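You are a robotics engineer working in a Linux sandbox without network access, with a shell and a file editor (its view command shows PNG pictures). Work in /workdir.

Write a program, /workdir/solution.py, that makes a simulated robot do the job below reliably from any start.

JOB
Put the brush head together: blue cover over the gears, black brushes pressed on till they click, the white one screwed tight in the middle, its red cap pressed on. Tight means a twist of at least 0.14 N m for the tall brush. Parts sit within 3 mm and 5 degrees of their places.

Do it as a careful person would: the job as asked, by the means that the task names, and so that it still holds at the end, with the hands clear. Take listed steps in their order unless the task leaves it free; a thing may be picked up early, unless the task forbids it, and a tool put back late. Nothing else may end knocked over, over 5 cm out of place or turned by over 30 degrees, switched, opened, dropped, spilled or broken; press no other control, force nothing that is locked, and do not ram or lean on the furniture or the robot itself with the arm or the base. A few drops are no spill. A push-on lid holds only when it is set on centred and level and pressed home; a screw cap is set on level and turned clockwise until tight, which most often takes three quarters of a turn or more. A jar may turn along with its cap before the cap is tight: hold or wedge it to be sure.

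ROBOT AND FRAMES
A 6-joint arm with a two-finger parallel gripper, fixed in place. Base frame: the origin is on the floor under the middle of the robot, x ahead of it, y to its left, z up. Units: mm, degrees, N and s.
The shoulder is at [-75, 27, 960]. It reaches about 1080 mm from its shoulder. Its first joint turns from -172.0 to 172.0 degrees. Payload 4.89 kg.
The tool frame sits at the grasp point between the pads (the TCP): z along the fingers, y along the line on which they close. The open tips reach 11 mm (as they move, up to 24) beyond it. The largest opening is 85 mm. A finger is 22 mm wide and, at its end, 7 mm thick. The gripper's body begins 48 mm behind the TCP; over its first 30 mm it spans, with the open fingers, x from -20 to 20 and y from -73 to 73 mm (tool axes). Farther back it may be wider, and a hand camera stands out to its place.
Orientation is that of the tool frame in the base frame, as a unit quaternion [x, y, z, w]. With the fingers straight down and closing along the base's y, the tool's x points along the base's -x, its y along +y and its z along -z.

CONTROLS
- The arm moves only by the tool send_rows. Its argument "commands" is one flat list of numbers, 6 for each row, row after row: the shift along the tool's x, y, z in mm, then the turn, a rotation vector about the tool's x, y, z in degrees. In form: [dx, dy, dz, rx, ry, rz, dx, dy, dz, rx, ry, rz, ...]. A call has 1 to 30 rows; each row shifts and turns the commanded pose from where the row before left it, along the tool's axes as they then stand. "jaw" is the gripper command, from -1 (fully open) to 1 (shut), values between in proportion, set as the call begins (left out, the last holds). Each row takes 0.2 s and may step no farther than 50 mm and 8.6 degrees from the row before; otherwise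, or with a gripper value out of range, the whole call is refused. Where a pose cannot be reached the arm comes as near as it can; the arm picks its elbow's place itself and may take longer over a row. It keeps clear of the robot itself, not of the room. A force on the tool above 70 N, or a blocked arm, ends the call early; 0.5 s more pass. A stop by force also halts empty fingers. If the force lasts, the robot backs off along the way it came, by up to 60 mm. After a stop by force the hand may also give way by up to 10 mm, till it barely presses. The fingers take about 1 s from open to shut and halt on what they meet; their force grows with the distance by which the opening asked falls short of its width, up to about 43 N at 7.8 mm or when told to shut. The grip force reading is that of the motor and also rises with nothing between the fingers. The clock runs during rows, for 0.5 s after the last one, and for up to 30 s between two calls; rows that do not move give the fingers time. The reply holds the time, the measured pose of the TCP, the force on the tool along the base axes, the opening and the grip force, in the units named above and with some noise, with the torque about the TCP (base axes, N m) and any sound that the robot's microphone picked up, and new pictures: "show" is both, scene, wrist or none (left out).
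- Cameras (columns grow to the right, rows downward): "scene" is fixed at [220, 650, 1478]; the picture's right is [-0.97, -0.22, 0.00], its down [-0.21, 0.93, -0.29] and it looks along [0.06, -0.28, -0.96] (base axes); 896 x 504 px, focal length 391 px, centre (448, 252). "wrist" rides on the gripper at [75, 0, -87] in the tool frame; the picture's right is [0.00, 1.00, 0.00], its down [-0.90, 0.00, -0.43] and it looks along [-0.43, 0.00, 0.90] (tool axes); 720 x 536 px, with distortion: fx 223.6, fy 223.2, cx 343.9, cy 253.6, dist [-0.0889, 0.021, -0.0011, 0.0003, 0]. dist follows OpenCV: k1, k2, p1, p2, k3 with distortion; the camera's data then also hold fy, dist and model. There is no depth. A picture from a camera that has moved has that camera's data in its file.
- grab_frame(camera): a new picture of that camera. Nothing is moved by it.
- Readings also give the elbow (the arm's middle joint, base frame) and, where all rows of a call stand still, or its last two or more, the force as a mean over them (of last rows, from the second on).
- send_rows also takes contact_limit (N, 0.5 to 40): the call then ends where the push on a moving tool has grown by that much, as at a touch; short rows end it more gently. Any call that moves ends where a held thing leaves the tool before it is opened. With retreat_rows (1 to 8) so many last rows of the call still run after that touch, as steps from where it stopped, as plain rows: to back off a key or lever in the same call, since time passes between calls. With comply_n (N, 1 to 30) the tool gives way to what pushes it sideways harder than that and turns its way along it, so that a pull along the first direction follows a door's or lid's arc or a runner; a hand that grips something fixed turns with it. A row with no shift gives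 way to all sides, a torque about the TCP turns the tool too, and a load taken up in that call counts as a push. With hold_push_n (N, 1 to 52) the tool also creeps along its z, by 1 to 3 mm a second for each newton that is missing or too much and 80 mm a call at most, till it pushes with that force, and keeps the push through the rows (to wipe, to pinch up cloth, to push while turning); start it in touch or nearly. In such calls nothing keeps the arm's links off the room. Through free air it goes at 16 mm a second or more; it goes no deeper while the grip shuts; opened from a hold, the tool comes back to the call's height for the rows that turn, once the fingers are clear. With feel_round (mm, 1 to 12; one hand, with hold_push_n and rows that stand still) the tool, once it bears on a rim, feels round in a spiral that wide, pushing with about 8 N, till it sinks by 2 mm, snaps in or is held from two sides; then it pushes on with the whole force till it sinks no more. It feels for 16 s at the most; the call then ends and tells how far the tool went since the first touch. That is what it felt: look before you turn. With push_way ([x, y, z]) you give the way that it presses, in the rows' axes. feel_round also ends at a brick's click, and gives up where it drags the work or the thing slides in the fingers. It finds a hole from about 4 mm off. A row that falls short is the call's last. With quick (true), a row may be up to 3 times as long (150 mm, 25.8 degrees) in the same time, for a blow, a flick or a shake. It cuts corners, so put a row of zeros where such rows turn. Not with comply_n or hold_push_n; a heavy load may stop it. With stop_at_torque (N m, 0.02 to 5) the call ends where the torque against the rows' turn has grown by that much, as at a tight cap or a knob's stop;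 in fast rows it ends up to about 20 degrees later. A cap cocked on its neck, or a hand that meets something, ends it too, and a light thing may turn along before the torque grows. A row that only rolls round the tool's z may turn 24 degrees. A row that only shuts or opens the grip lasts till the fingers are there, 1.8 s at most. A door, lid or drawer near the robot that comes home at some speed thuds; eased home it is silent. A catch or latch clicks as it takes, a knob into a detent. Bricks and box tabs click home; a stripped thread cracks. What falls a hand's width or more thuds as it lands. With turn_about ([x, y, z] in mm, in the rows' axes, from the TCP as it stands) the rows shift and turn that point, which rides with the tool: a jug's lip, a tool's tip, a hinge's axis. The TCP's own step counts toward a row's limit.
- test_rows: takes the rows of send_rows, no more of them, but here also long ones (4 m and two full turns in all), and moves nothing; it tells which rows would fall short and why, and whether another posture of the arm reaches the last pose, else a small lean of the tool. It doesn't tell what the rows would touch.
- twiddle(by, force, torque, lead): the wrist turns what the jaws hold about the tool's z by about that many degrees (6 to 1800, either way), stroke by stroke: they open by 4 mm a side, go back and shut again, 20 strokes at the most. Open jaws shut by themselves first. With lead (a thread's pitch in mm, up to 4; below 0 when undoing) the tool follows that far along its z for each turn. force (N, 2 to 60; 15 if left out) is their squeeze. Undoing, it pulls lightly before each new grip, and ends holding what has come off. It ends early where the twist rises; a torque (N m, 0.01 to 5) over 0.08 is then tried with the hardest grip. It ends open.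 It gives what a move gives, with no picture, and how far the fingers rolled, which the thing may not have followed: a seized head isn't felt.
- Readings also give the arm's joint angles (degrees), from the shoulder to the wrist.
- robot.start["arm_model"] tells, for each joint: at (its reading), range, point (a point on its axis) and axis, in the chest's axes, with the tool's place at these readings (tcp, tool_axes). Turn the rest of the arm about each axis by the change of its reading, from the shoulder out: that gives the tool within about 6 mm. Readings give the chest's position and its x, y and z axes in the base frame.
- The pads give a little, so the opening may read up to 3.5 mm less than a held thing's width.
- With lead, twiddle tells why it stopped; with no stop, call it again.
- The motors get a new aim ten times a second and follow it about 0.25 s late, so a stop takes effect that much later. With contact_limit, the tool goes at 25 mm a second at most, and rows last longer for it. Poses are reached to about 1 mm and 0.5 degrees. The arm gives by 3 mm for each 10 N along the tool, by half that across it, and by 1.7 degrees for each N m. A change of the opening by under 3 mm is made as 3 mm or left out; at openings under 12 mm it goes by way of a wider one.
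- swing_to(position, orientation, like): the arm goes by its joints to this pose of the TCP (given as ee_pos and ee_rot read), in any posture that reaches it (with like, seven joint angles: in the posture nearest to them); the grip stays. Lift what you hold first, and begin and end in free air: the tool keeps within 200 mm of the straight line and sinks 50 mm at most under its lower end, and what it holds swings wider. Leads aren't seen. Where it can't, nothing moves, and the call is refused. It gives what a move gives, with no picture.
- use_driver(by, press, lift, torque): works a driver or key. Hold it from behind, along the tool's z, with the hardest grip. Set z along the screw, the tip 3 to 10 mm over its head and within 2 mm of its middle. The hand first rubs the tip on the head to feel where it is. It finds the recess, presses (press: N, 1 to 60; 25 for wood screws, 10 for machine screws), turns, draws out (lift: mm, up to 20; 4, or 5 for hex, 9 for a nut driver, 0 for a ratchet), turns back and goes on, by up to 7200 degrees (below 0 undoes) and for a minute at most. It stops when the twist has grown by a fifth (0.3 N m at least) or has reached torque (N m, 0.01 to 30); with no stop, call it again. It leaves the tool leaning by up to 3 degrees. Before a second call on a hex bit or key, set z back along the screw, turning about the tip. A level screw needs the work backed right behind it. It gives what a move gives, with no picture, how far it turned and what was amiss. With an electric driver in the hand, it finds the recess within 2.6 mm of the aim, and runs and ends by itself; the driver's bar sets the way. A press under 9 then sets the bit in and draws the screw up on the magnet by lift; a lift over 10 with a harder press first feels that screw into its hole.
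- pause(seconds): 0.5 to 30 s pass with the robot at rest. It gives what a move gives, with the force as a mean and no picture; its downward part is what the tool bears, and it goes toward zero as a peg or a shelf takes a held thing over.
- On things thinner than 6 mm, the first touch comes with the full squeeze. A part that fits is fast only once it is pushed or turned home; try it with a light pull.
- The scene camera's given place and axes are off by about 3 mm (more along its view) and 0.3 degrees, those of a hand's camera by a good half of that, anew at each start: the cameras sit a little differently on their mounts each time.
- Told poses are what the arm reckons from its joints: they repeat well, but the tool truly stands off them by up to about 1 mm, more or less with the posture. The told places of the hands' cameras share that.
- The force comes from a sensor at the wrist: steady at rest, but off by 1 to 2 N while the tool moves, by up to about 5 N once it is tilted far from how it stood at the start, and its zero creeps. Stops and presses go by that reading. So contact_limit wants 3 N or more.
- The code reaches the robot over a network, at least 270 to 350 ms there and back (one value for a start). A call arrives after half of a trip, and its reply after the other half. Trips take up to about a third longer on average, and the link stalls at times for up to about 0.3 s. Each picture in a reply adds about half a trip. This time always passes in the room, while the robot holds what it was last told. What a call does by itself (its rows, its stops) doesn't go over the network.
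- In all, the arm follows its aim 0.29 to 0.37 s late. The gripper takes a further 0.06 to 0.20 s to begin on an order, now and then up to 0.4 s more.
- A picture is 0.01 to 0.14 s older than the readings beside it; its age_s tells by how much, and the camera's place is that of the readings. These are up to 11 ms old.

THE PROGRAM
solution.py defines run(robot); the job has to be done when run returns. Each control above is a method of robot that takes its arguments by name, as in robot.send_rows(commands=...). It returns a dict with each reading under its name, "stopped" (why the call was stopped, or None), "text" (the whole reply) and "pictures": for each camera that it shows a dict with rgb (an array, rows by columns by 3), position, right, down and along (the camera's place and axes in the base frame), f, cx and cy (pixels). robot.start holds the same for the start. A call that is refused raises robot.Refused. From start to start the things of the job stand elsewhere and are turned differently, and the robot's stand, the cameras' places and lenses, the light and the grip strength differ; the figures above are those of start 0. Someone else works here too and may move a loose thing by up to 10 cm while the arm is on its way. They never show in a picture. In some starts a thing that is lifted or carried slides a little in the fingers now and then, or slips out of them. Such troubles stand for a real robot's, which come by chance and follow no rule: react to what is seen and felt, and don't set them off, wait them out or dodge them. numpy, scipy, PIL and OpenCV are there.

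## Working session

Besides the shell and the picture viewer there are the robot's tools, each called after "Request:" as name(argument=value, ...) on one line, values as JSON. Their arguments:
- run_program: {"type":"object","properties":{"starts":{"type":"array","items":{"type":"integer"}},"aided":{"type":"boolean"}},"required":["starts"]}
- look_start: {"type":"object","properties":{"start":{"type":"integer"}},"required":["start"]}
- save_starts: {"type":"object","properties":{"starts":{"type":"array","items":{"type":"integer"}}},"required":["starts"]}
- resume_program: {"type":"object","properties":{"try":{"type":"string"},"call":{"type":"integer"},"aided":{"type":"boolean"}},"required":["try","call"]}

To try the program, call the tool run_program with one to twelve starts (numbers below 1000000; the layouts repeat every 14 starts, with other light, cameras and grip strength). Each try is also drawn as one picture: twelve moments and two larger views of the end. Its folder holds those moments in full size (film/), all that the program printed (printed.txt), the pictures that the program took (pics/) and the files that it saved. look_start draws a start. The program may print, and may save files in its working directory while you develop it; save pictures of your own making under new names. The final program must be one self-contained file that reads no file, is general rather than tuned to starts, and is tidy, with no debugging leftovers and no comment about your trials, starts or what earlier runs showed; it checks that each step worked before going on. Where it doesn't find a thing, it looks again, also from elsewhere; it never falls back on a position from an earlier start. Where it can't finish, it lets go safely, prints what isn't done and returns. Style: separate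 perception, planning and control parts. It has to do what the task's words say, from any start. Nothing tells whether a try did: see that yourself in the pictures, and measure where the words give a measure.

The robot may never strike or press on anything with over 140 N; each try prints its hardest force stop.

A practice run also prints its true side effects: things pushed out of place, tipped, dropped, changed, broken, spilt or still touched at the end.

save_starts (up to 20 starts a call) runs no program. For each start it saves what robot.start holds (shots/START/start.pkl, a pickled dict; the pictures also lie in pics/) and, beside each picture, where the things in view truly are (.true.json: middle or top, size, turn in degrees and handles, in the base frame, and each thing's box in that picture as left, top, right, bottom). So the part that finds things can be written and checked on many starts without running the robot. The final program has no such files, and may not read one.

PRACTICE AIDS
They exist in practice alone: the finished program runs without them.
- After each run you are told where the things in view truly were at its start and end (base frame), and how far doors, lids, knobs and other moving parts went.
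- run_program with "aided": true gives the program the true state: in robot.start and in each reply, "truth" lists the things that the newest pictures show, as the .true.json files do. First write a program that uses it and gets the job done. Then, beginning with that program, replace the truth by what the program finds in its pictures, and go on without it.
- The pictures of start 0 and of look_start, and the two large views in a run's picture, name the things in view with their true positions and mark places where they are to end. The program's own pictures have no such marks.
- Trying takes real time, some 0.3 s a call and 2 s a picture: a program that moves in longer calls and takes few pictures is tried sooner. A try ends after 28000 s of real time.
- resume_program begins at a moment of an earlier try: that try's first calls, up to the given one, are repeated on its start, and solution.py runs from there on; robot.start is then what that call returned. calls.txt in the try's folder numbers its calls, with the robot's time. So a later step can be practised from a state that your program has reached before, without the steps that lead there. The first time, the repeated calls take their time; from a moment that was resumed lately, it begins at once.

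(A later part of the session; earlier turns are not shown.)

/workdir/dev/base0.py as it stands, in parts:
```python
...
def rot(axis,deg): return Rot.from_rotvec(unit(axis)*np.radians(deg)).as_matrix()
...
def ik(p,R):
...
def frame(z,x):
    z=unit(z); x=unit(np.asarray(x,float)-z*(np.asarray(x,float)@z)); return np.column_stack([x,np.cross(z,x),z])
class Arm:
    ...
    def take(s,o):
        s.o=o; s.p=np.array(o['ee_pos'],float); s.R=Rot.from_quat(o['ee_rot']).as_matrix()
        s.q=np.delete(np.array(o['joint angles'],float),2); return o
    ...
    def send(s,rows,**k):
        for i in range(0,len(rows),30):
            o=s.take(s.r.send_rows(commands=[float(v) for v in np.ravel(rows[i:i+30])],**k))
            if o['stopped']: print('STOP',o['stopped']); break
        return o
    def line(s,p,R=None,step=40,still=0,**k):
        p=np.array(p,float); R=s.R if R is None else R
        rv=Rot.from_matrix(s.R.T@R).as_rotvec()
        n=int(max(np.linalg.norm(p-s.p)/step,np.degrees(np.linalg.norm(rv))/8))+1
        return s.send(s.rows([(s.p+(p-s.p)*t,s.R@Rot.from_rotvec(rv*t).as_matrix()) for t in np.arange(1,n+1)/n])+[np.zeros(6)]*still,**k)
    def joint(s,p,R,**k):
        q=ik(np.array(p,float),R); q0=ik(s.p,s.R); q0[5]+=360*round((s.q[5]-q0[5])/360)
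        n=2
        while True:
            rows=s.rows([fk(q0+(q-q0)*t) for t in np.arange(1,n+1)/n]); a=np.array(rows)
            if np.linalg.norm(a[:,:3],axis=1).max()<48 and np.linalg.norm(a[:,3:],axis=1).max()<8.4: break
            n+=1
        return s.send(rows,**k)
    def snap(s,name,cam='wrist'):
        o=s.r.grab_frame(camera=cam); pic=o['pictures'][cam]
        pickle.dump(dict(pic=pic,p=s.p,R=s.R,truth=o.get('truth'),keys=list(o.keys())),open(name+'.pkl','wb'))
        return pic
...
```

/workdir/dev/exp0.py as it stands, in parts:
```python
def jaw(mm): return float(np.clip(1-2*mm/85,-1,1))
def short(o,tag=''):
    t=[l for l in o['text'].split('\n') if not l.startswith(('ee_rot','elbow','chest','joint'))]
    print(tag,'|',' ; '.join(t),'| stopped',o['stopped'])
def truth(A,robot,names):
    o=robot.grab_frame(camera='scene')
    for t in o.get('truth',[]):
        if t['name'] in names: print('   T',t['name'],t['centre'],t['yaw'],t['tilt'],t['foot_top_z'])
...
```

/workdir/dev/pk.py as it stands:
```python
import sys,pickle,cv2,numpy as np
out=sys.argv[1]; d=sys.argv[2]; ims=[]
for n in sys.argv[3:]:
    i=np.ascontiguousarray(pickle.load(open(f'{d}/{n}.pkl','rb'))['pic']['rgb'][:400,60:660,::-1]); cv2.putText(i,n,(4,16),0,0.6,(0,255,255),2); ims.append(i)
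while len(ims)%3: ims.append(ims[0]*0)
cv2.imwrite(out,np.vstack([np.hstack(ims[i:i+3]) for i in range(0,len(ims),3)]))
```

View /workdir/pics/a.png

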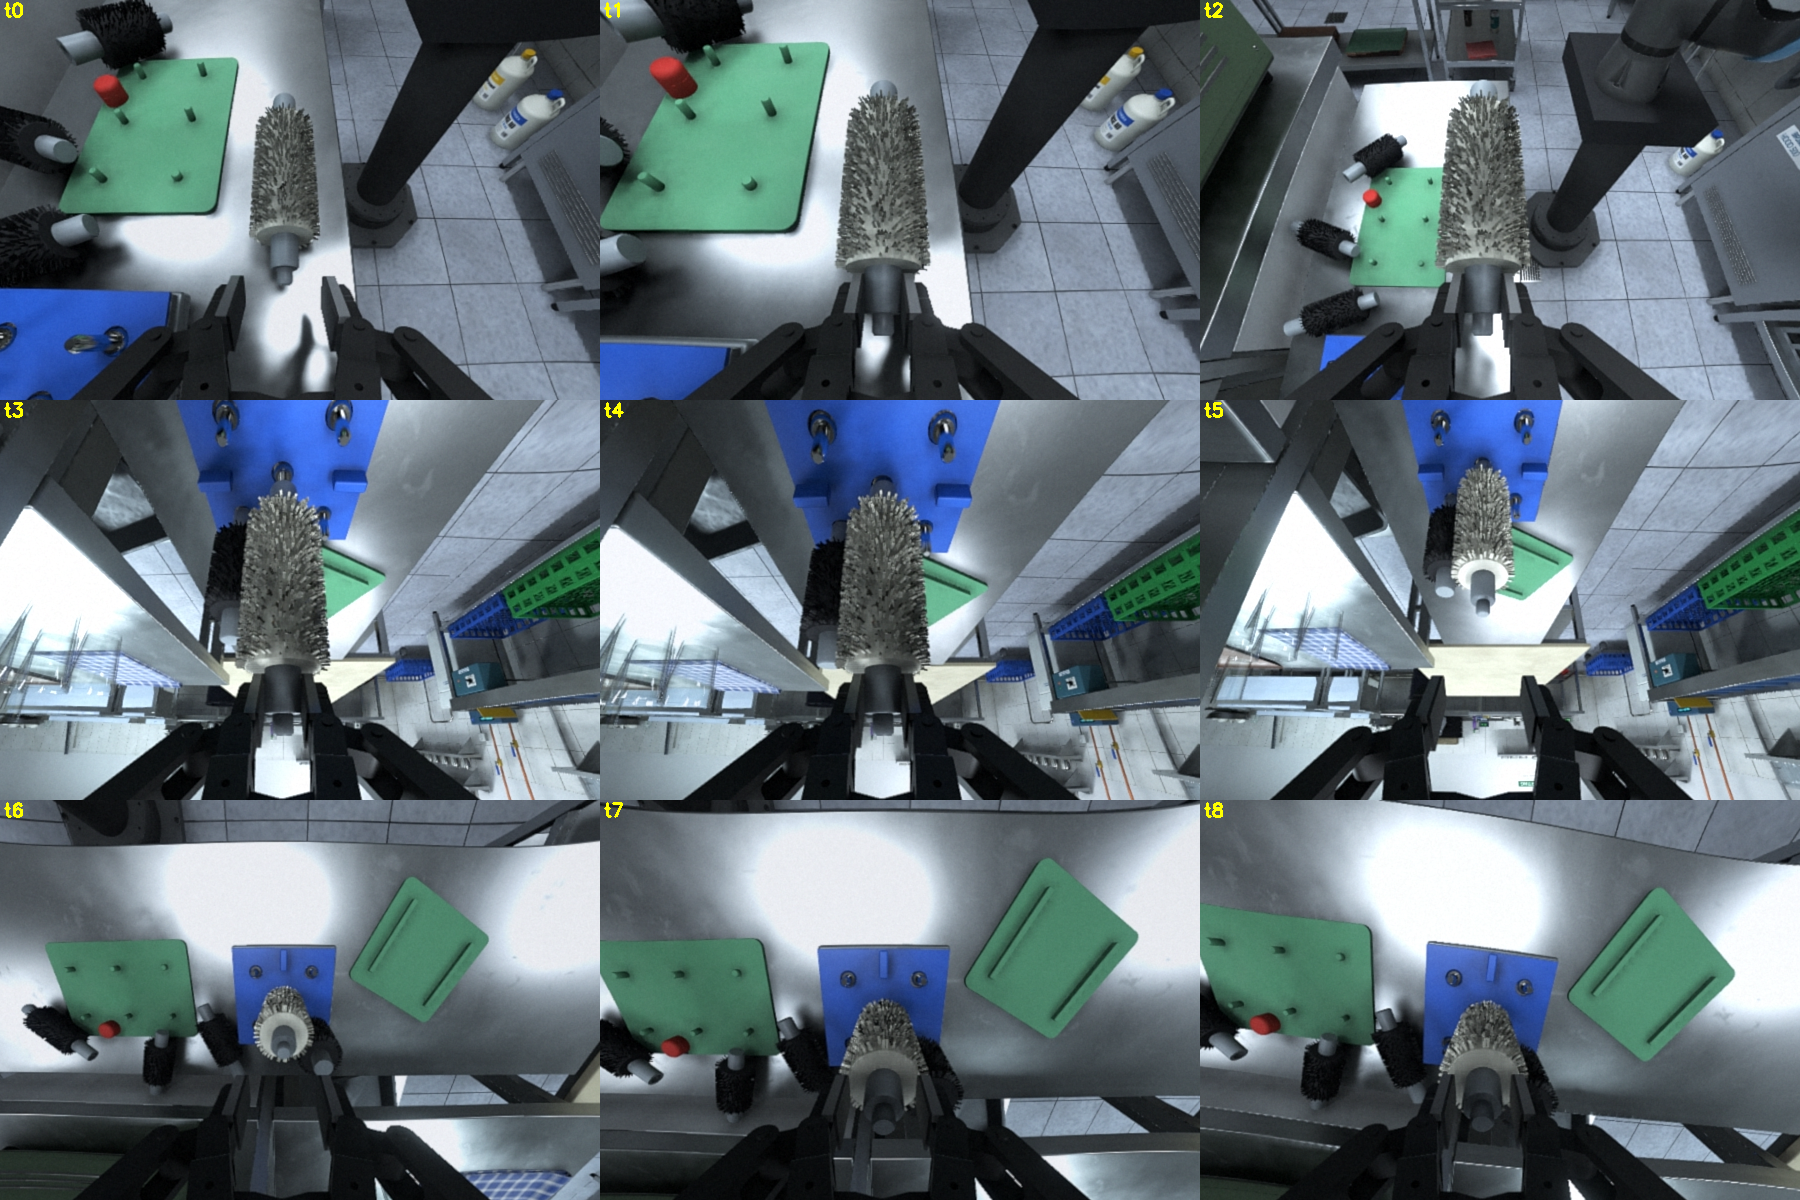

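```bash
cd /workdir; tail -2 runs/006_start1/calls.txt; cat dev/base0.py dev/exp0.py > solution.py; cat >> solution.py <<'E'
def run(robot):
    A=Arm(robot)
    D=frame(-Z,[-1,0,0])
    for tq in (0.25,0.35,0.5):
        o=A.take(robot.twiddle(by=90,force=30,torque=tq,lead=1.5)); short(o,'twiddle %g'%tq); truth(A,robot,['tall brush','brush drive'])
    A.line([552.7,631.6,1060],D,jaw=jaw(50))
    G=frame(-Z,[0,-1,0])
    A.joint([609,303,950],G); A.line([609,303,840],G,still=2); A.snap('k0')
    short(A.line([609,303,788],G,step=10,contact_limit=5),'down'); short(A.send([np.zeros(6)]*2,jaw=1),'shut'); A.snap('k1')
    A.line([609,303,1060],G,still=2); A.snap('k2'); truth(A,robot,['bumper cap'])
    A.joint([552.7,631.6,1060],D); A.line([552.7,631.6,1024],D,still=3); A.snap('k3'); truth(A,robot,['bumper cap'])
    short(A.line([552.7,631.6,990],D,step=3,contact_limit=5),'touch'); A.snap('k4'); truth(A,robot,['bumper cap'])
    for f in (10,20,30,40):
        short(A.send([np.zeros(6)]*10,hold_push_n=f),'press %d'%f); truth(A,robot,['bumper cap','tall brush'])
        if 'heard' in A.o['text']: break
    short(A.send([[0,0,-1,0,0,0]]*2),'relax')
    short(A.send([np.zeros(6)]*2,jaw=jaw(50)),'open'); A.line([552.7,631.6,1070],D,still=2); A.snap('k5'); truth(A,robot,['bumper cap','tall brush'])
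    A.line([420,632,1070],D,jaw=1); A.line([440,670,785],D,still=2)
    short(A.line([480,670,785],D,step=3,contact_limit=6),'side')
    for i in range(3):
        short(A.send([[-2,0,0,0,0,0],[0]*6,[0]*6]),'push'); truth(A,robot,['brush drive'])
    A.send([[20,0,0,0,0,0]]); A.line([420,632,1070],D)
E
```

```text
87 239.0 s grab_frame
88 239.7 s grab_frame
```

Request:
resume_program(try="runs/006_start1", call=88, aided=true)

```text
start 1: the program ran to its end; ended at 344 s after 43 calls; force stops 0; side effects: none; picture: runs/007_start1/film.png
truly, at the start (base frame, mm): brush drive middle [553.0, 632.0, 786.0], turned -90.0 degrees; gear cover middle [525.0, 917.0, 778.0], turned 96.0 degrees; short brush middle [634.0, 520.0, 777.0], turned 111.0 degrees; short brush middle [517.0, 307.0, 786.0], turned -66.0 degrees; short brush middle [678.0, 391.0, 780.0], turned 65.0 degrees; short brush middle [610.0, 216.0, 784.0], turned -155.0 degrees; tall brush middle [394.0, 448.0, 778.0], turned -90.0 degrees; bumper cap middle [609.0, 303.0, 770.0], turned -76.0 degrees; cutlery burnisher power switch middle [880.0, 9.0, 935.0], turned to 90.0 degrees (shut 0.0, open 90.0); brush head brush board middle [544.0, 346.0, 762.0], turned -91.0 degrees
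truly, at the end (base frame, mm): brush drive middle [553.0, 632.0, 786.0], turned -90.0 degrees; gear cover middle [554.0, 631.0, 795.0], turned 90.0 degrees; short brush middle [634.0, 520.0, 777.0], turned 111.0 degrees; short brush middle [596.0, 675.0, 864.0], turned -128.0 degrees; short brush middle [678.0, 391.0, 780.0], turned 65.0 degrees; short brush middle [610.0, 215.0, 784.0], turned -156.0 degrees; tall brush middle [553.0, 632.0, 888.0], turned -85.0 degrees; bumper cap middle [553.0, 632.0, 986.0], turned -167.0 degrees; brush head cover board middle [485.0, 857.0, 758.0], turned -117.0 degrees; brush head brush board middle [544.0, 346.0, 762.0], turned -91.0 degrees
truly, parts that move: cutlery burnisher power switch turns from 0 (shut) to 90 (open) degrees: 90 at the start, 90 to 90 on the way, 90 at the end; cutlery burnisher lid turns from 0 (shut) to 83 (open) degrees: -0 at the start, -0 to -0 on the way, -0 at the end
rce: [-1.2, -0.2, 9.6] ; mean force: [-0.98, -0.33, 8.81] ; wrist_torque: [0.0, -0.1, 0.01] ; opening: 30.0 ; grip_force: 41.8 | stopped None
   T tall brush [553.0, 632.0, 888.0] -85.0 0 [790.0, 986.0]
   T bumper cap [553.0, 632.0, 987.0] -167.0 0 [975.0, 999.0]
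press 20 | clock: 317.9 ; ee_pos: [552.8, 631.9, 1003.9] ; force: [-0.8, 2.0, 19.1] ; mean force: [-0.98, 1.73, 17.99] ; wrist_torque: [-0.04, 0.08, 0.04] ; opening: 30.0 ; grip_force: 41.7 ; heard: snap | stopped None
   T tall brush [553.0, 632.0, 888.0] -85.0 0 [790.0, 986.0]
   T bumper cap [553.0, 632.0, 986.0] -167.0 0 [974.0, 998.0]
relax | clock: 319.8 ; ee_pos: [552.9, 631.9, 1003.9] ; force: [-3.2, 1.2, 17.5] ; wrist_torque: [0.03, -0.03, 0.05] ; opening: 30.0 ; grip_force: 41.8 | stopped None
open | clock: 322.1 ; ee_pos: [553.9, 631.9, 1004.2] ; force: [-0.8, 0.2, 0.3] ; mean force: [-0.92, 0.09, 0.45] ; wrist_torque: [-0.05, -0.12, 0.0] ; opening: 49.6 ; grip_force: 0.2 | stopped None
   T tall brush [553.0, 632.0, 888.0] -85.0 0 [790.0, 986.0]
   T bumper cap [553.0, 632.0, 986.0] -167.0 0 [974.0, 998.0]
STOP stopped in row 10: the force on the tool changed by as much as was asked; the commanded pose now lies on the row's line, as far along as the tool got
side | clock: 332.8 ; ee_pos: [459.5, 669.8, 785.4] ; force: [-2.1, 0.0, -0.7] ; wrist_torque: [-0.06, -0.15, -0.01] ; opening: 0.0 ; grip_force: 31.6 ; stopped in row 10: the force on the tool changed by as much as was asked; the commanded pose now lies on the row's line, as far along as the tool got | stopped stopped in row 10: the force on the tool changed by as much as was asked; the commanded pose now lies on the row's line, as far along as the tool got
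push | clock: 334.5 ; ee_pos: [459.4, 669.7, 785.2] ; force: [-6.5, -1.1, 2.1] ; mean force: [-6.26, -1.03, 2.14] ; wrist_torque: [-0.05, 0.02, 0.01] ; opening: 0.0 ; grip_force: 34.0 | stopped None
   T brush drive [553.0, 632.0, 786.0] -90.0 0 [750.0, 822.0]
push | clock: 336.8 ; ee_pos: [459.5, 669.8, 785.3] ; force: [-11.2, -1.9, 1.3] ; mean force: [-11.08, -1.95, 1.28] ; wrist_torque: [-0.1, 0.06, -0.01] ; opening: 0.0 ; grip_force: 32.1 | stopped None
   T brush drive [553.0, 632.0, 786.0] -90.0 0 [750.0, 822.0]
push | clock: 339.1 ; ee_pos: [459.6, 669.8, 785.3] ; force: [-16.4, -3.1, 2.1] ; mean force: [-16.03, -3.17, 1.94] ; wrist_torque: [-0.1, 0.11, -0.03] ; opening: 0.0 ; grip_force: 31.9 | stopped None
   T brush drive [553.0, 632.0, 786.0] -90.0 0 [750.0, 822.0]
```

```bash
cd /workdir; head -24 runs/007_start1/printed.txt | cut -c1-330; python3 dev/pk.py pics/a.png runs/007_start1 k0 k1 k2 k3 k4 k5; grep -h "" runs/007_start1/calls.txt | tail -3
```

```text
twiddle 0.25 | clock: 252.9 ; ee_pos: [553.4, 632.5, 977.7] ; force: [-0.6, -0.3, 0.0] ; mean force: [-0.42, -0.26, 0.2] ; wrist_torque: [0.04, -0.08, 0.0] ; opening: 32.9 ; grip_force: 0.0 ; fingers rolled: 0.0 ; strokes: 2 ; stopped: the twist at the wrist rose to the torque asked for | stopped the twist at the wrist rose to t
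   T brush drive [553.0, 632.0, 786.0] -90.0 0 [750.0, 822.0]
   T tall brush [553.0, 632.0, 888.0] -86.0 0 [790.0, 986.0]
twiddle 0.35 | clock: 267.0 ; ee_pos: [553.4, 632.2, 977.9] ; force: [-0.3, -0.2, -0.5] ; mean force: [-0.19, -0.19, -0.45] ; wrist_torque: [0.0, -0.04, -0.01] ; opening: 33.6 ; grip_force: 0.1 ; fingers rolled: 0.0 ; strokes: 2 ; stopped: the twist at the wrist rose to the torque asked for | stopped the twist at the wrist rose 
   T brush drive [553.0, 632.0, 786.0] -90.0 0 [750.0, 822.0]
   T tall brush [553.0, 632.0, 888.0] -88.0 0 [790.0, 986.0]
twiddle 0.5 | clock: 282.4 ; ee_pos: [553.7, 631.8, 978.0] ; force: [-0.2, 0.1, -0.2] ; mean force: [-0.31, 0.01, -0.05] ; wrist_torque: [-0.04, 0.0, 0.0] ; opening: 32.9 ; grip_force: 0.1 ; fingers rolled: 21.0 ; strokes: 2 ; stopped: the twist at the wrist rose to the torque asked for | stopped the twist at the wrist rose to t
   T brush drive [553.0, 632.0, 786.0] -90.0 0 [750.0, 822.0]
   T tall brush [553.0, 632.0, 888.0] -85.0 0 [790.0, 986.0]
down | clock: 294.2 ; ee_pos: [608.3, 303.4, 788.3] ; force: [-0.1, 0.7, 0.2] ; wrist_torque: [-0.09, 0.0, 0.01] ; opening: 49.9 ; grip_force: 0.0 | stopped None
shut | clock: 296.3 ; ee_pos: [608.5, 303.5, 788.1] ; force: [-0.7, 0.2, 1.9] ; mean force: [-0.49, 0.16, 1.16] ; wrist_torque: [-0.02, -0.11, 0.02] ; opening: 26.8 ; grip_force: 42.2 | stopped None
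   T bumper cap [609.0, 303.0, 1041.0] -76.0 0 [1029.0, 1054.0]
   T bumper cap [553.0, 631.0, 1007.0] -167.0 0 [995.0, 1019.0]
STOP stopped in row 9: the force on the tool changed by as much as was asked; the commanded pose now lies on the row's line, as far along as the tool got
touch | clock: 309.9 ; ee_pos: [552.8, 631.7, 1005.4] ; force: [-0.7, 0.3, 1.6] ; wrist_torque: [0.02, -0.08, 0.0] ; opening: 30.0 ; grip_force: 42.1 ; stopped in row 9: the force on the tool changed by as much as was asked; the commanded pose now lies on the row's line, as far along as the tool got | stopped stopped in row 9: t
   T bumper cap [553.0, 632.0, 988.0] -167.0 0 [975.0, 1000.0]
press 10 | clock: 314.2 ; ee_pos: [553.0, 631.8, 1005.2] ; force: [-1.2, -0.2, 9.6] ; mean force: [-0.98, -0.33, 8.81] ; wrist_torque: [0.0, -0.1, 0.01] ; opening: 30.0 ; grip_force: 41.8 | stopped None
   T tall brush [553.0, 632.0, 888.0] -85.0 0 [790.0, 986.0]
   T bumper cap [553.0, 632.0, 987.0] -167.0 0 [975.0, 999.0]
press 20 | clock: 317.9 ; ee_pos: [552.8, 631.9, 1003.9] ; force: [-0.8, 2.0, 19.1] ; mean force: [-0.98, 1.73, 17.99] ; wrist_torque: [-0.04, 0.08, 0.04] ; opening: 30.0 ; grip_force: 41.7 ; heard: snap | stopped None
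   T tall brush [553.0, 632.0, 888.0] -85.0 0 [790.0, 986.0]
   T bumper cap [553.0, 632.0, 986.0] -167.0 0 [974.0, 998.0]
relax | clock: 319.8 ; ee_pos: [552.9, 631.9, 1003.9] ; force: [-3.2, 1.2, 17.5] ; wrist_torque: [0.03, -0.03, 0.05] ; opening: 30.0 ; grip_force: 41.8 | stopped None
open | clock: 322.1 ; ee_pos: [553.9, 631.9, 1004.2] ; force: [-0.8, 0.2, 0.3] ; mean force: [-0.92, 0.09, 0.45] ; wrist_torque: [-0.05, -0.12, 0.0] ; opening: 49.6 ; grip_force: 0.2 | stopped None
129 339.8 s grab_frame
130 341.2 s send_rows
131 343.9 s send_rows
```

View /workdir/pics/a.png

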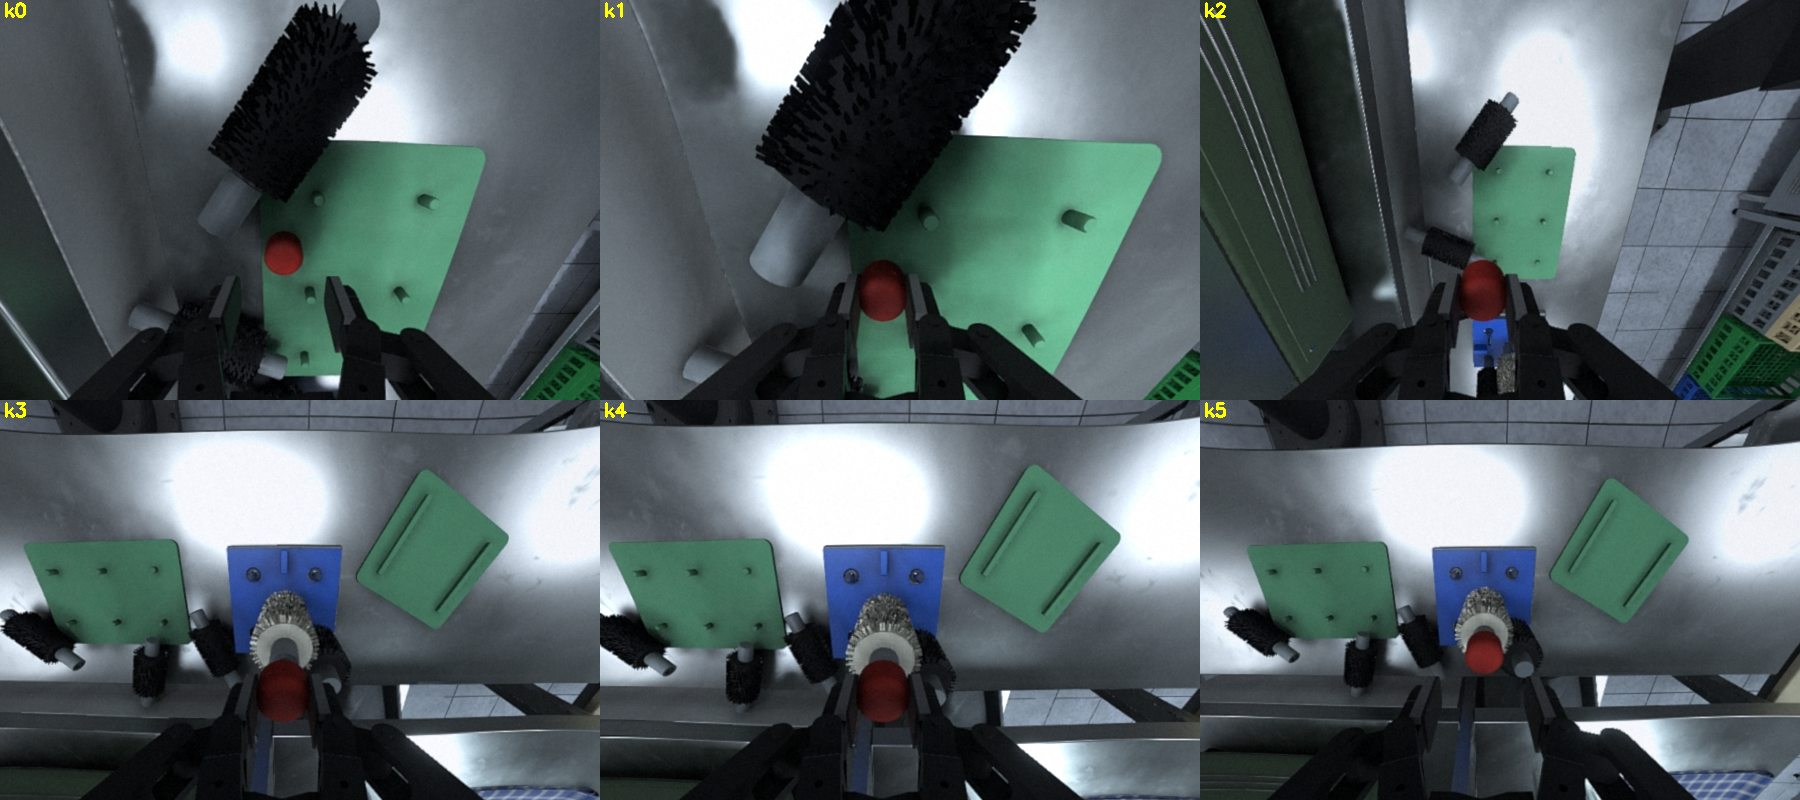

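```bash
cd /workdir; sed -n '22,36p;57,82p;100,116p' runs/007_start1/calls.txt | tr '\n' ';'; cat dev/base0.py dev/exp0.py > solution.py; cat >> solution.py <<'E'
def run(robot):
    A=Arm(robot)
    p0=A.p.copy(); R=A.R.copy(); short(robot.start)
    def sh(v,n=1,**k): return A.send([np.r_[R.T@np.array(v,float)/n,0,0,0]]*n,**k)
    for d in ([2,0],[-3,0],[0,-4],[0,3],[-5,0]):
        A.line(p0+[d[0],d[1],0],R,still=2); o=sh([0,0,-25],8,contact_limit=4); print(d,np.round(A.p-p0,1),o['force'],bool(o['stopped']))
        sh([0,0,p0[2]-A.p[2]+1],2)
    A.line(p0+[-5,0,0],R,still=2); o=sh([0,0,-25],8,contact_limit=4)
    way=[float(v) for v in R.T@-Z]
    short(A.send([np.zeros(6)]*5,hold_push_n=10,feel_round=6,push_way=way),'feel'); print(np.round(A.p-p0,1)); truth(A,robot,['short brush'])
    short(A.send([np.zeros(6)]*10,hold_push_n=10,push_way=way),'push'); print(np.round(A.p-p0,1))
    for f in (25,35,48):
        short(A.send([np.zeros(6)]*10,hold_push_n=f,push_way=way),'press %d'%f); print(np.round(A.p-p0,1)); truth(A,robot,['short brush'])
        if 'heard' in A.o['text']: break
    A.snap('p')
    short(sh([0,0,5],2),'relax')
    short(A.send([np.zeros(6)]*2,jaw=jaw(45)),'open');truth(A,robot,['short brush'])
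E
```

```text
22 39.7 s send_rows;23 40.1 s grab_frame;24 43.7 s send_rows;25 45.7 s send_rows;26 46.0 s grab_frame;27 50.0 s send_rows;28 50.4 s grab_frame;29 55.3 s send_rows;30 57.7 s send_rows;31 58.2 s grab_frame;32 58.7 s grab_frame;33 62.6 s send_rows;34 63.1 s grab_frame;35 63.7 s grab_frame;36 65.9 s send_rows;57 98.8 s send_rows;58 102.4 s send_rows;59 104.6 s send_rows;60 105.1 s grab_frame;61 108.3 s send_rows;62 110.3 s send_rows;63 110.7 s grab_frame;64 114.8 s send_rows;65 115.2 s grab_frame;66 118.9 s send_rows;67 121.3 s send_rows;68 121.7 s grab_frame;69 122.4 s grab_frame;70 125.4 s send_rows;71 125.8 s grab_frame;72 126.4 s grab_frame;73 128.7 s send_rows;74 130.7 s send_rows;75 131.1 s grab_frame;76 131.7 s grab_frame;77 135.6 s send_rows;78 136.0 s grab_frame;79 136.6 s grab_frame;80 141.4 s send_rows;81 141.8 s grab_frame;82 171.7 s twiddle;100 296.3 s send_rows;101 296.7 s grab_frame;102 299.7 s send_rows;103 300.1 s grab_frame;104 300.7 s grab_frame;105 304.2 s send_rows;106 306.0 s send_rows;107 306.5 s grab_frame;108 307.1 s grab_frame;109 309.9 s send_rows;110 310.3 s grab_frame;111 310.9 s grab_frame;112 314.2 s send_rows;113 314.6 s grab_frame;114 317.9 s send_rows;115 318.2 s grab_frame;116 319.8 s send_rows;
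```

Request:
resume_program(try="runs/007_start1", call=30, aided=true)

```text
start 1: the program ran to its end; ended at 127 s after 30 calls; force stops 0; side effects: bh short1 is still touched; picture: runs/008_start1/film.png
truly, at the start (base frame, mm): brush drive middle [553.0, 632.0, 786.0], turned -90.0 degrees; gear cover middle [525.0, 917.0, 778.0], turned 96.0 degrees; short brush middle [634.0, 520.0, 777.0], turned 111.0 degrees; short brush middle [517.0, 307.0, 786.0], turned -66.0 degrees; short brush middle [678.0, 391.0, 780.0], turned 65.0 degrees; short brush middle [610.0, 216.0, 784.0], turned -155.0 degrees; tall brush middle [394.0, 448.0, 778.0], turned -90.0 degrees; bumper cap middle [609.0, 303.0, 770.0], turned -76.0 degrees; cutlery burnisher power switch middle [880.0, 9.0, 935.0], turned to 90.0 degrees (shut 0.0, open 90.0); brush head brush board middle [544.0, 346.0, 762.0], turned -91.0 degrees
truly, at the end (base frame, mm): brush drive middle [553.0, 632.0, 786.0], turned -90.0 degrees; gear cover middle [554.0, 631.0, 795.0], turned 90.0 degrees; short brush middle [634.0, 520.0, 777.0], turned 111.0 degrees; short brush middle [593.0, 668.0, 896.0], turned -129.0 degrees; short brush middle [610.0, 215.0, 784.0], turned -156.0 degrees; tall brush middle [394.0, 448.0, 778.0], turned -90.0 degrees; water glass middle [870.0, 754.0, 903.0], turned -178.0 degrees; brush head cover board middle [485.0, 857.0, 758.0], turned -117.0 degrees; water glass middle [871.0, 846.0, 903.0], turned -178.0 degrees; brush head brush board middle [544.0, 346.0, 762.0], turned -91.0 degrees; water glass middle [961.0, 754.0, 903.0], turned 177.0 degrees; water glass middle [957.0, 844.0, 903.0], turned -179.0 degrees
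truly, parts that move: cutlery burnisher power switch turns from 0 (shut) to 90 (open) degrees: 90 at the start, 90 to 90 on the way, 90 at the end
 [6.3, -0.5, -1.6] | stopped None
[ 1.3 -1.5 -7.4]
   T short brush [634.0, 520.0, 777.0] 111.0 90 [744.0, 810.0]
   T short brush [593.0, 672.0, 897.0] -127.0 4 [820.0, 973.0]
   T short brush [678.0, 391.0, 780.0] 65.0 85 [736.0, 824.0]
   T short brush [610.0, 215.0, 784.0] -156.0 99 [744.0, 824.0]
push | clock: 109.9 ; ee_pos: [588.2, 661.6, 973.9] ; force: [-3.2, 2.2, 9.2] ; mean force: [-3.08, 2.26, 9.01] ; wrist_torque: [0.37, 0.08, -0.18] ; opening: 22.1 ; grip_force: 41.6 | stopped None
[ 1.1 -2.  -7.5]
press 25 | clock: 113.0 ; ee_pos: [587.4, 660.9, 973.7] ; force: [-3.5, 0.5, 24.1] ; mean force: [-3.52, 0.67, 22.22] ; wrist_torque: [0.39, 0.08, -0.13] ; opening: 22.1 ; grip_force: 42.0 | stopped None
[ 0.3 -2.7 -7.7]
   T short brush [634.0, 520.0, 777.0] 111.0 90 [744.0, 810.0]
   T short brush [593.0, 672.0, 896.0] -127.0 3 [821.0, 972.0]
   T short brush [678.0, 391.0, 780.0] 65.0 85 [736.0, 824.0]
   T short brush [610.0, 215.0, 784.0] -156.0 99 [744.0, 824.0]
press 35 | clock: 116.5 ; ee_pos: [587.5, 660.7, 973.3] ; force: [-3.3, 0.5, 34.5] ; mean force: [-3.47, 0.3, 32.74] ; wrist_torque: [0.59, -0.2, -0.19] ; opening: 22.1 ; grip_force: 42.1 | stopped None
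[ 0.4 -2.9 -8.1]
   T short brush [634.0, 520.0, 777.0] 111.0 90 [744.0, 810.0]
   T short brush [593.0, 672.0, 896.0] -128.0 3 [820.0, 972.0]
   T short brush [678.0, 391.0, 780.0] 65.0 85 [736.0, 824.0]
   T short brush [610.0, 215.0, 784.0] -156.0 99 [744.0, 824.0]
press 48 | clock: 120.2 ; ee_pos: [586.9, 660.5, 968.9] ; force: [-4.6, 0.3, 46.6] ; mean force: [-4.36, 0.16, 43.83] ; wrist_torque: [0.71, -0.02, -0.11] ; opening: 22.1 ; grip_force: 41.2 | stopped None
[ -0.2  -3.1 -12.5]
   T short brush [634.0, 520.0, 777.0] 111.0 90 [744.0, 810.0]
   T short brush [593.0, 672.0, 896.0] -128.0 3 [821.0, 972.0]
   T short brush [678.0, 391.0, 780.0] 65.0 85 [736.0, 824.0]
   T short brush [610.0, 215.0, 784.0] -156.0 99 [744.0, 824.0]
relax | clock: 122.8 ; ee_pos: [587.3, 661.1, 969.0] ; force: [-3.4, 1.4, 38.0] ; wrist_torque: [0.72, -0.09, -0.11] ; opening: 22.1 ; grip_force: 41.4 | stopped None
open | clock: 126.5 ; ee_pos: [589.8, 658.9, 964.7] ; force: [-0.3, -4.2, 32.0] ; mean force: [-1.85, -2.47, 33.43] ; wrist_torque: [-0.08, -0.58, -0.26] ; opening: 46.4 ; grip_force: 7.7 | stopped None
   T short brush [634.0, 520.0, 777.0] 111.0 90 [744.0, 810.0]
   T short brush [593.0, 668.0, 896.0] -130.0 4 [820.0, 972.0]
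   T short brush [610.0, 215.0, 784.0] -156.0 99 [744.0, 824.0]
```

```bash
cd /workdir; grep -v -E "\[(63[34]|678|610).0, |^STOP" runs/008_start1/printed.txt | cut -c1-520
```

```text
 | clock: 57.7 ; ee_pos: [587.1, 663.6, 981.4] ; force: [-1.3, -0.2, 0.3] ; mean force: [-1.14, 0.04, -0.07] ; wrist_torque: [-0.05, -0.06, -0.18] ; opening: 22.1 ; grip_force: 41.9 | stopped None
[2, 0] [  1.5  -0.3 -25.2] [-1.4, -0.4, 0.5] False
[-3, 0] [ -2.5  -0.5 -24.1] [-0.2, -1.0, 0.1] False
[0, -4] [-0.7 -4.5 -6.1] [0.0, 0.6, 1.2] True
[0, 3] [ -0.2   3.5 -25. ] [-0.6, -0.6, -0.3] False
[-5, 0] [-4.7  0.1 -5.9] [-0.8, 0.3, 1.9] True
feel | clock: 106.2 ; ee_pos: [588.4, 662.1, 974.0] ; force: [-3.3, 2.1, 8.0] ; mean force: [-1.18, -0.39, 7.45] ; wrist_torque: [0.34, 0.09, -0.18] ; opening: 22.1 ; grip_force: 42.0 ; the tool went since the first touch: [6.3, -0.5, -1.6] | stopped None
[ 1.3 -1.5 -7.4]
   T short brush [593.0, 672.0, 897.0] -127.0 4 [820.0, 973.0]
push | clock: 109.9 ; ee_pos: [588.2, 661.6, 973.9] ; force: [-3.2, 2.2, 9.2] ; mean force: [-3.08, 2.26, 9.01] ; wrist_torque: [0.37, 0.08, -0.18] ; opening: 22.1 ; grip_force: 41.6 | stopped None
[ 1.1 -2.  -7.5]
press 25 | clock: 113.0 ; ee_pos: [587.4, 660.9, 973.7] ; force: [-3.5, 0.5, 24.1] ; mean force: [-3.52, 0.67, 22.22] ; wrist_torque: [0.39, 0.08, -0.13] ; opening: 22.1 ; grip_force: 42.0 | stopped None
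[ 0.3 -2.7 -7.7]
   T short brush [593.0, 672.0, 896.0] -127.0 3 [821.0, 972.0]
press 35 | clock: 116.5 ; ee_pos: [587.5, 660.7, 973.3] ; force: [-3.3, 0.5, 34.5] ; mean force: [-3.47, 0.3, 32.74] ; wrist_torque: [0.59, -0.2, -0.19] ; opening: 22.1 ; grip_force: 42.1 | stopped None
[ 0.4 -2.9 -8.1]
   T short brush [593.0, 672.0, 896.0] -128.0 3 [820.0, 972.0]
press 48 | clock: 120.2 ; ee_pos: [586.9, 660.5, 968.9] ; force: [-4.6, 0.3, 46.6] ; mean force: [-4.36, 0.16, 43.83] ; wrist_torque: [0.71, -0.02, -0.11] ; opening: 22.1 ; grip_force: 41.2 | stopped None
[ -0.2  -3.1 -12.5]
   T short brush [593.0, 672.0, 896.0] -128.0 3 [821.0, 972.0]
relax | clock: 122.8 ; ee_pos: [587.3, 661.1, 969.0] ; force: [-3.4, 1.4, 38.0] ; wrist_torque: [0.72, -0.09, -0.11] ; opening: 22.1 ; grip_force: 41.4 | stopped None
open | clock: 126.5 ; ee_pos: [589.8, 658.9, 964.7] ; force: [-0.3, -4.2, 32.0] ; mean force: [-1.85, -2.47, 33.43] ; wrist_torque: [-0.08, -0.58, -0.26] ; opening: 46.4 ; grip_force: 7.7 | stopped None
   T short brush [593.0, 668.0, 896.0] -130.0 4 [820.0, 972.0]
```

```bash
cd /workdir; cat dev/base0.py dev/exp0.py > solution.py; cat >> solution.py <<'E'
def run(robot):
    A=Arm(robot)
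    c=np.array([552.7,631.6,0]); th=np.radians(20)
    def pose(az,h):
        n=np.array([np.cos(np.radians(az)),np.sin(np.radians(az)),0])
        return c+h*Z,frame(-(np.cos(th)*Z+np.sin(th)*n),-np.sin(th)*Z+np.cos(th)*n)
    az0=232; h=795+157+3+26.8
    A.joint(*pose(az0+45,h+50),jaw=jaw(36)); A.line(*pose(az0+45,h),step=10,still=1); 
    turned=0
    for k in range(18):
        rows=[np.zeros(6)]+A.rows([pose(az0+45-7.5*i,h-1.75*7.5*i/360) for i in range(1,13)])+[np.zeros(6)]*2
        x0=A.R[:,1].copy(); t0=A.o['wrist_torque']
        o=A.send(rows,jaw=1,stop_at_torque=0.25); x1=A.R[:,1]
        d=np.degrees(np.arctan2(np.cross(x1,x0)[2],x0@x1)); turned+=d
        print(k,round(d,1),round(turned),t0,o['wrist_torque'],o['force'],o['opening'],o['stopped'],'heard' in o['text'])
        if k%4==0 or o['stopped']: truth(A,robot,['tall brush'])
        if o['stopped']:
            for j in range(4):
                short(A.send([np.zeros(6)]*3),'hold')
                if j<3: o=A.send([np.r_[0,0,0,A.R.T@(-Z)*1.0]]*2)
            truth(A,robot,['tall brush'])
        h-=1.75*d/360
        A.send([np.zeros(6)],jaw=jaw(36))
        if o['stopped'] or d<80: break
        A.send(A.rows([pose(az0+45-7.5*i,h) for i in range(int(d/7.5),-1,-1)]))
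    A.line(A.p+40*Z); truth(A,robot,['tall brush'])
E
```

```text
(no output)
```

Request:
resume_program(try="runs/007_start1", call=74, aided=true)

```text
start 1: the program crashed; ended at 267 s after 50 calls; force stops 0; side effects: none; picture: runs/009_start1/film.png
truly, at the start (base frame, mm): brush drive middle [553.0, 632.0, 786.0], turned -90.0 degrees; gear cover middle [525.0, 917.0, 778.0], turned 96.0 degrees; short brush middle [634.0, 520.0, 777.0], turned 111.0 degrees; short brush middle [517.0, 307.0, 786.0], turned -66.0 degrees; short brush middle [678.0, 391.0, 780.0], turned 65.0 degrees; short brush middle [610.0, 216.0, 784.0], turned -155.0 degrees; tall brush middle [394.0, 448.0, 778.0], turned -90.0 degrees; bumper cap middle [609.0, 303.0, 770.0], turned -76.0 degrees; cutlery burnisher power switch middle [880.0, 9.0, 935.0], turned to 90.0 degrees (shut 0.0, open 90.0); brush head brush board middle [544.0, 346.0, 762.0], turned -91.0 degrees
truly, at the end (base frame, mm): brush drive middle [553.0, 632.0, 786.0], turned -90.0 degrees; gear cover middle [554.0, 631.0, 795.0], turned 90.0 degrees; short brush middle [634.0, 520.0, 777.0], turned 111.0 degrees; short brush middle [596.0, 675.0, 864.0], turned -128.0 degrees; short brush middle [678.0, 391.0, 780.0], turned 65.0 degrees; short brush middle [610.0, 215.0, 784.0], turned -156.0 degrees; tall brush middle [553.0, 632.0, 888.0], turned -89.0 degrees; bumper cap middle [609.0, 303.0, 770.0], turned -76.0 degrees; brush head cover board middle [485.0, 857.0, 758.0], turned -117.0 degrees; water glass middle [870.0, 754.0, 903.0], turned -178.0 degrees; brush head brush board middle [544.0, 346.0, 762.0], turned -91.0 degrees; water glass middle [871.0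, 846.0, 903.0], turned -178.0 degrees; water glass middle [961.0, 754.0, 903.0], turned 177.0 degrees
truly, parts that move: cutlery burnisher power switch turns from 0 (shut) to 90 (open) degrees: 90 at the start, 90 to 90 on the way, 90 at the end
.0, -0.05, -0.06] [0.05, -0.05, 0.04] [0.2, 2.4, 0.7] 21.6 None False
8 90.5 811 [-0.1, -0.02, -0.05] [0.04, -0.02, -0.04] [-0.7, 0.1, -0.3] 21.6 None False
   T tall brush [553.0, 632.0, 889.0] -180.0 0 [791.0, 987.0]
9 89.5 901 [-0.1, -0.03, -0.05] [0.04, 0.21, 0.01] [-2.3, -2.4, -0.1] 21.6 None False
10 89.8 990 [-0.05, -0.1, -0.08] [0.07, -0.18, 0.0] [-2.3, -1.1, -2.3] 21.6 None False
STOP stopped in row 14: the torque grew by the amount asked; the commanded pose is now the measured one
11 89.3 1080 [-0.06, -0.08, -0.07] [-0.01, -0.12, -0.29] [-1.4, 0.8, 0.7] 21.6 stopped in row 14: the torque grew by the amount asked; the commanded pose is now the measured one False
   T tall brush [553.0, 632.0, 888.0] -88.0 0 [790.0, 986.0]
hold | clock: 255.3 ; ee_pos: [551.9, 631.9, 977.3] ; force: [-0.6, 0.4, -0.4] ; mean force: [-0.86, 0.34, -0.4] ; wrist_torque: [0.0, -0.09, -0.27] ; opening: 21.6 ; grip_force: 42.0 | stopped None
hold | clock: 258.5 ; ee_pos: [551.8, 631.9, 977.3] ; force: [-0.5, -1.1, -0.2] ; mean force: [-0.52, -0.93, -0.24] ; wrist_torque: [0.05, -0.08, 0.4] ; opening: 21.6 ; grip_force: 41.8 | stopped None
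hold | clock: 261.5 ; ee_pos: [552.0, 632.0, 977.3] ; force: [0.5, -1.1, 0.0] ; mean force: [0.42, -0.93, 0.01] ; wrist_torque: [0.0, -0.07, 0.47] ; opening: 22.1 ; grip_force: 41.9 | stopped None
hold | clock: 264.6 ; ee_pos: [552.3, 632.1, 977.3] ; force: [0.2, -1.5, 0.4] ; mean force: [0.14, -1.34, 0.23] ; wrist_torque: [0.05, -0.13, 0.42] ; opening: 22.1 ; grip_force: 41.8 | stopped None
   T tall brush [553.0, 632.0, 888.0] -89.0 0 [790.0, 986.0]
Traceback (most recent call last):
  File "solution.py", line 142, in run
    A.send(A.rows([pose(az0+45-7.5*i,h) for i in range(int(d/7.5),-1,-1)]))
    ~~~~~~^^^^^^^^^^^^^^^^^^^^^^^^^^^^^^^^^^^^^^^^^^^^^^^^^^^^^^^^^^^^^^^^^
  File "solution.py", line 50, in send
    o=s.take(s.r.send_rows(commands=[float(v) for v in np.ravel(rows[i:i+30])],**k))
             ~~~~~~~~~~~~~^^^^^^^^^^^^^^^^^^^^^^^^^^^^^^^^^^^^^^^^^^^^^^^^^^^^^^^^^
Refused: row 1 steps farther than a row can; nothing moved
```

```bash
cd /workdir; grep -v -E "\[(63[34]|678|610).0, |^STOP" runs/009_start1/printed.txt | cut -c1-320
```

```text
0 89.8 90 [-0.1, 0.01, -0.03] [0.05, -0.05, 0.02] [-0.4, 3.3, 1.3] 21.6 None False
   T tall brush [553.0, 632.0, 892.0] -179.0 0 [794.0, 990.0]
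1 90.4 180 [-0.02, -0.07, -0.07] [0.04, -0.02, 0.0] [-1.5, 1.7, 0.2] 21.6 None False
2 90.5 271 [-0.01, -0.03, -0.05] [-0.01, -0.05, -0.02] [0.3, 1.8, -0.1] 21.6 None False
3 90.3 361 [-0.02, -0.03, -0.07] [0.07, -0.05, 0.05] [-0.7, 2.7, -0.2] 21.6 None False
4 89.7 451 [-0.1, -0.01, -0.04] [0.27, 0.16, -0.01] [-1.1, 1.8, 0.1] 21.6 None False
   T tall brush [553.0, 632.0, 891.0] -179.0 0 [793.0, 989.0]
5 89.5 540 [-0.02, -0.05, -0.08] [0.04, -0.13, 0.03] [-4.5, -3.0, 0.0] 22.1 None False
6 89.9 630 [-0.05, -0.02, -0.04] [0.06, -0.11, 0.05] [-0.9, 3.0, 0.0] 22.1 None False
7 90.6 721 [0.0, -0.05, -0.06] [0.05, -0.05, 0.04] [0.2, 2.4, 0.7] 21.6 None False
8 90.5 811 [-0.1, -0.02, -0.05] [0.04, -0.02, -0.04] [-0.7, 0.1, -0.3] 21.6 None False
   T tall brush [553.0, 632.0, 889.0] -180.0 0 [791.0, 987.0]
9 89.5 901 [-0.1, -0.03, -0.05] [0.04, 0.21, 0.01] [-2.3, -2.4, -0.1] 21.6 None False
10 89.8 990 [-0.05, -0.1, -0.08] [0.07, -0.18, 0.0] [-2.3, -1.1, -2.3] 21.6 None False
11 89.3 1080 [-0.06, -0.08, -0.07] [-0.01, -0.12, -0.29] [-1.4, 0.8, 0.7] 21.6 stopped in row 14: the torque grew by the amount asked; the commanded pose is now the measured one False
   T tall brush [553.0, 632.0, 888.0] -88.0 0 [790.0, 986.0]
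hold | clock: 255.3 ; ee_pos: [551.9, 631.9, 977.3] ; force: [-0.6, 0.4, -0.4] ; mean force: [-0.86, 0.34, -0.4] ; wrist_torque: [0.0, -0.09, -0.27] ; opening: 21.6 ; grip_force: 42.0 | stopped None
hold | clock: 258.5 ; ee_pos: [551.8, 631.9, 977.3] ; force: [-0.5, -1.1, -0.2] ; mean force: [-0.52, -0.93, -0.24] ; wrist_torque: [0.05, -0.08, 0.4] ; opening: 21.6 ; grip_force: 41.8 | stopped None
hold | clock: 261.5 ; ee_pos: [552.0, 632.0, 977.3] ; force: [0.5, -1.1, 0.0] ; mean force: [0.42, -0.93, 0.01] ; wrist_torque: [0.0, -0.07, 0.47] ; opening: 22.1 ; grip_force: 41.9 | stopped None
hold | clock: 264.6 ; ee_pos: [552.3, 632.1, 977.3] ; force: [0.2, -1.5, 0.4] ; mean force: [0.14, -1.34, 0.23] ; wrist_torque: [0.05, -0.13, 0.42] ; opening: 22.1 ; grip_force: 41.8 | stopped None
   T tall brush [553.0, 632.0, 888.0] -89.0 0 [790.0, 986.0]
Traceback (most recent call last):
  File "solution.py", line 142, in run
    A.send(A.rows([pose(az0+45-7.5*i,h) for i in range(int(d/7.5),-1,-1)]))
    ~~~~~~^^^^^^^^^^^^^^^^^^^^^^^^^^^^^^^^^^^^^^^^^^^^^^^^^^^^^^^^^^^^^^^^^
  File "solution.py", line 50, in send
    o=s.take(s.r.send_rows(commands=[float(v) for v in np.ravel(rows[i:i+30])],**k))
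             ~~~~~~~~~~~~~^^^^^^^^^^^^^^^^^^^^^^^^^^^^^^^^^^^^^^^^^^^^^^^^^^^^^^^^^
Refused: row 1 steps farther than a row can; nothing moved
```

```bash
cd /workdir; cat dev/base0.py > solution.py; cat >> solution.py <<'E'
def run(robot):
    A=Arm(robot)
    for k,(c,t) in enumerate([((520,170,1100),0),((520,330,1100),0),((520,490,1100),0),((510,620,1100),10),((480,740,1090),25)]):
        R=rot([1,0,0],t)@frame(-Z,[0,-1,0]); p=np.array(c)-R@np.array([75,0,-87.])
        A.joint(p,R); A.send([np.zeros(6)]*2); A.snap('s%d'%k)
E
python3 - <<'E'
exec(open('solution.py').read())
for k,(c,t) in enumerate([((520,170,1100),0),((520,330,1100),0),((520,490,1100),0),((510,620,1100),10),((480,740,1090),25)]):
    R=rot([1,0,0],t)@frame(-Z,[0,-1,0]); p=np.array(c)-R@np.array([75,0,-87.]); print(p,R[:,2],ik(p,R))
E
```

```text
[ 520.  245. 1013.] [ 0.  0. -1.] [ 13.14147066   4.5002196  104.64933466 109.14955426  90.
 -76.85852934]
[ 520.  405. 1013.] [ 0.  0. -1.] [ 28.73270825  16.73347848  89.85329703 106.58677552  90.
 -61.26729175]
[ 520.  565. 1013.] [ 0.  0. -1.] [ 40.25074523  32.63731372  66.58040243  99.21771615  90.
 -49.74925477]
[ 510.          708.96797293 1027.34533881] [ 0.          0.17364818 -0.98480775] [ 46.40354422  45.31259032  45.53168439  98.12147752  83.12270641
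 -43.15859752]
[ 480.          844.7408728  1042.84759216] [ 0.          0.42261826 -0.90630779] [ 51.46429382  57.50707289  26.68184509 104.22862229  74.73450508
 -35.82297102]
```

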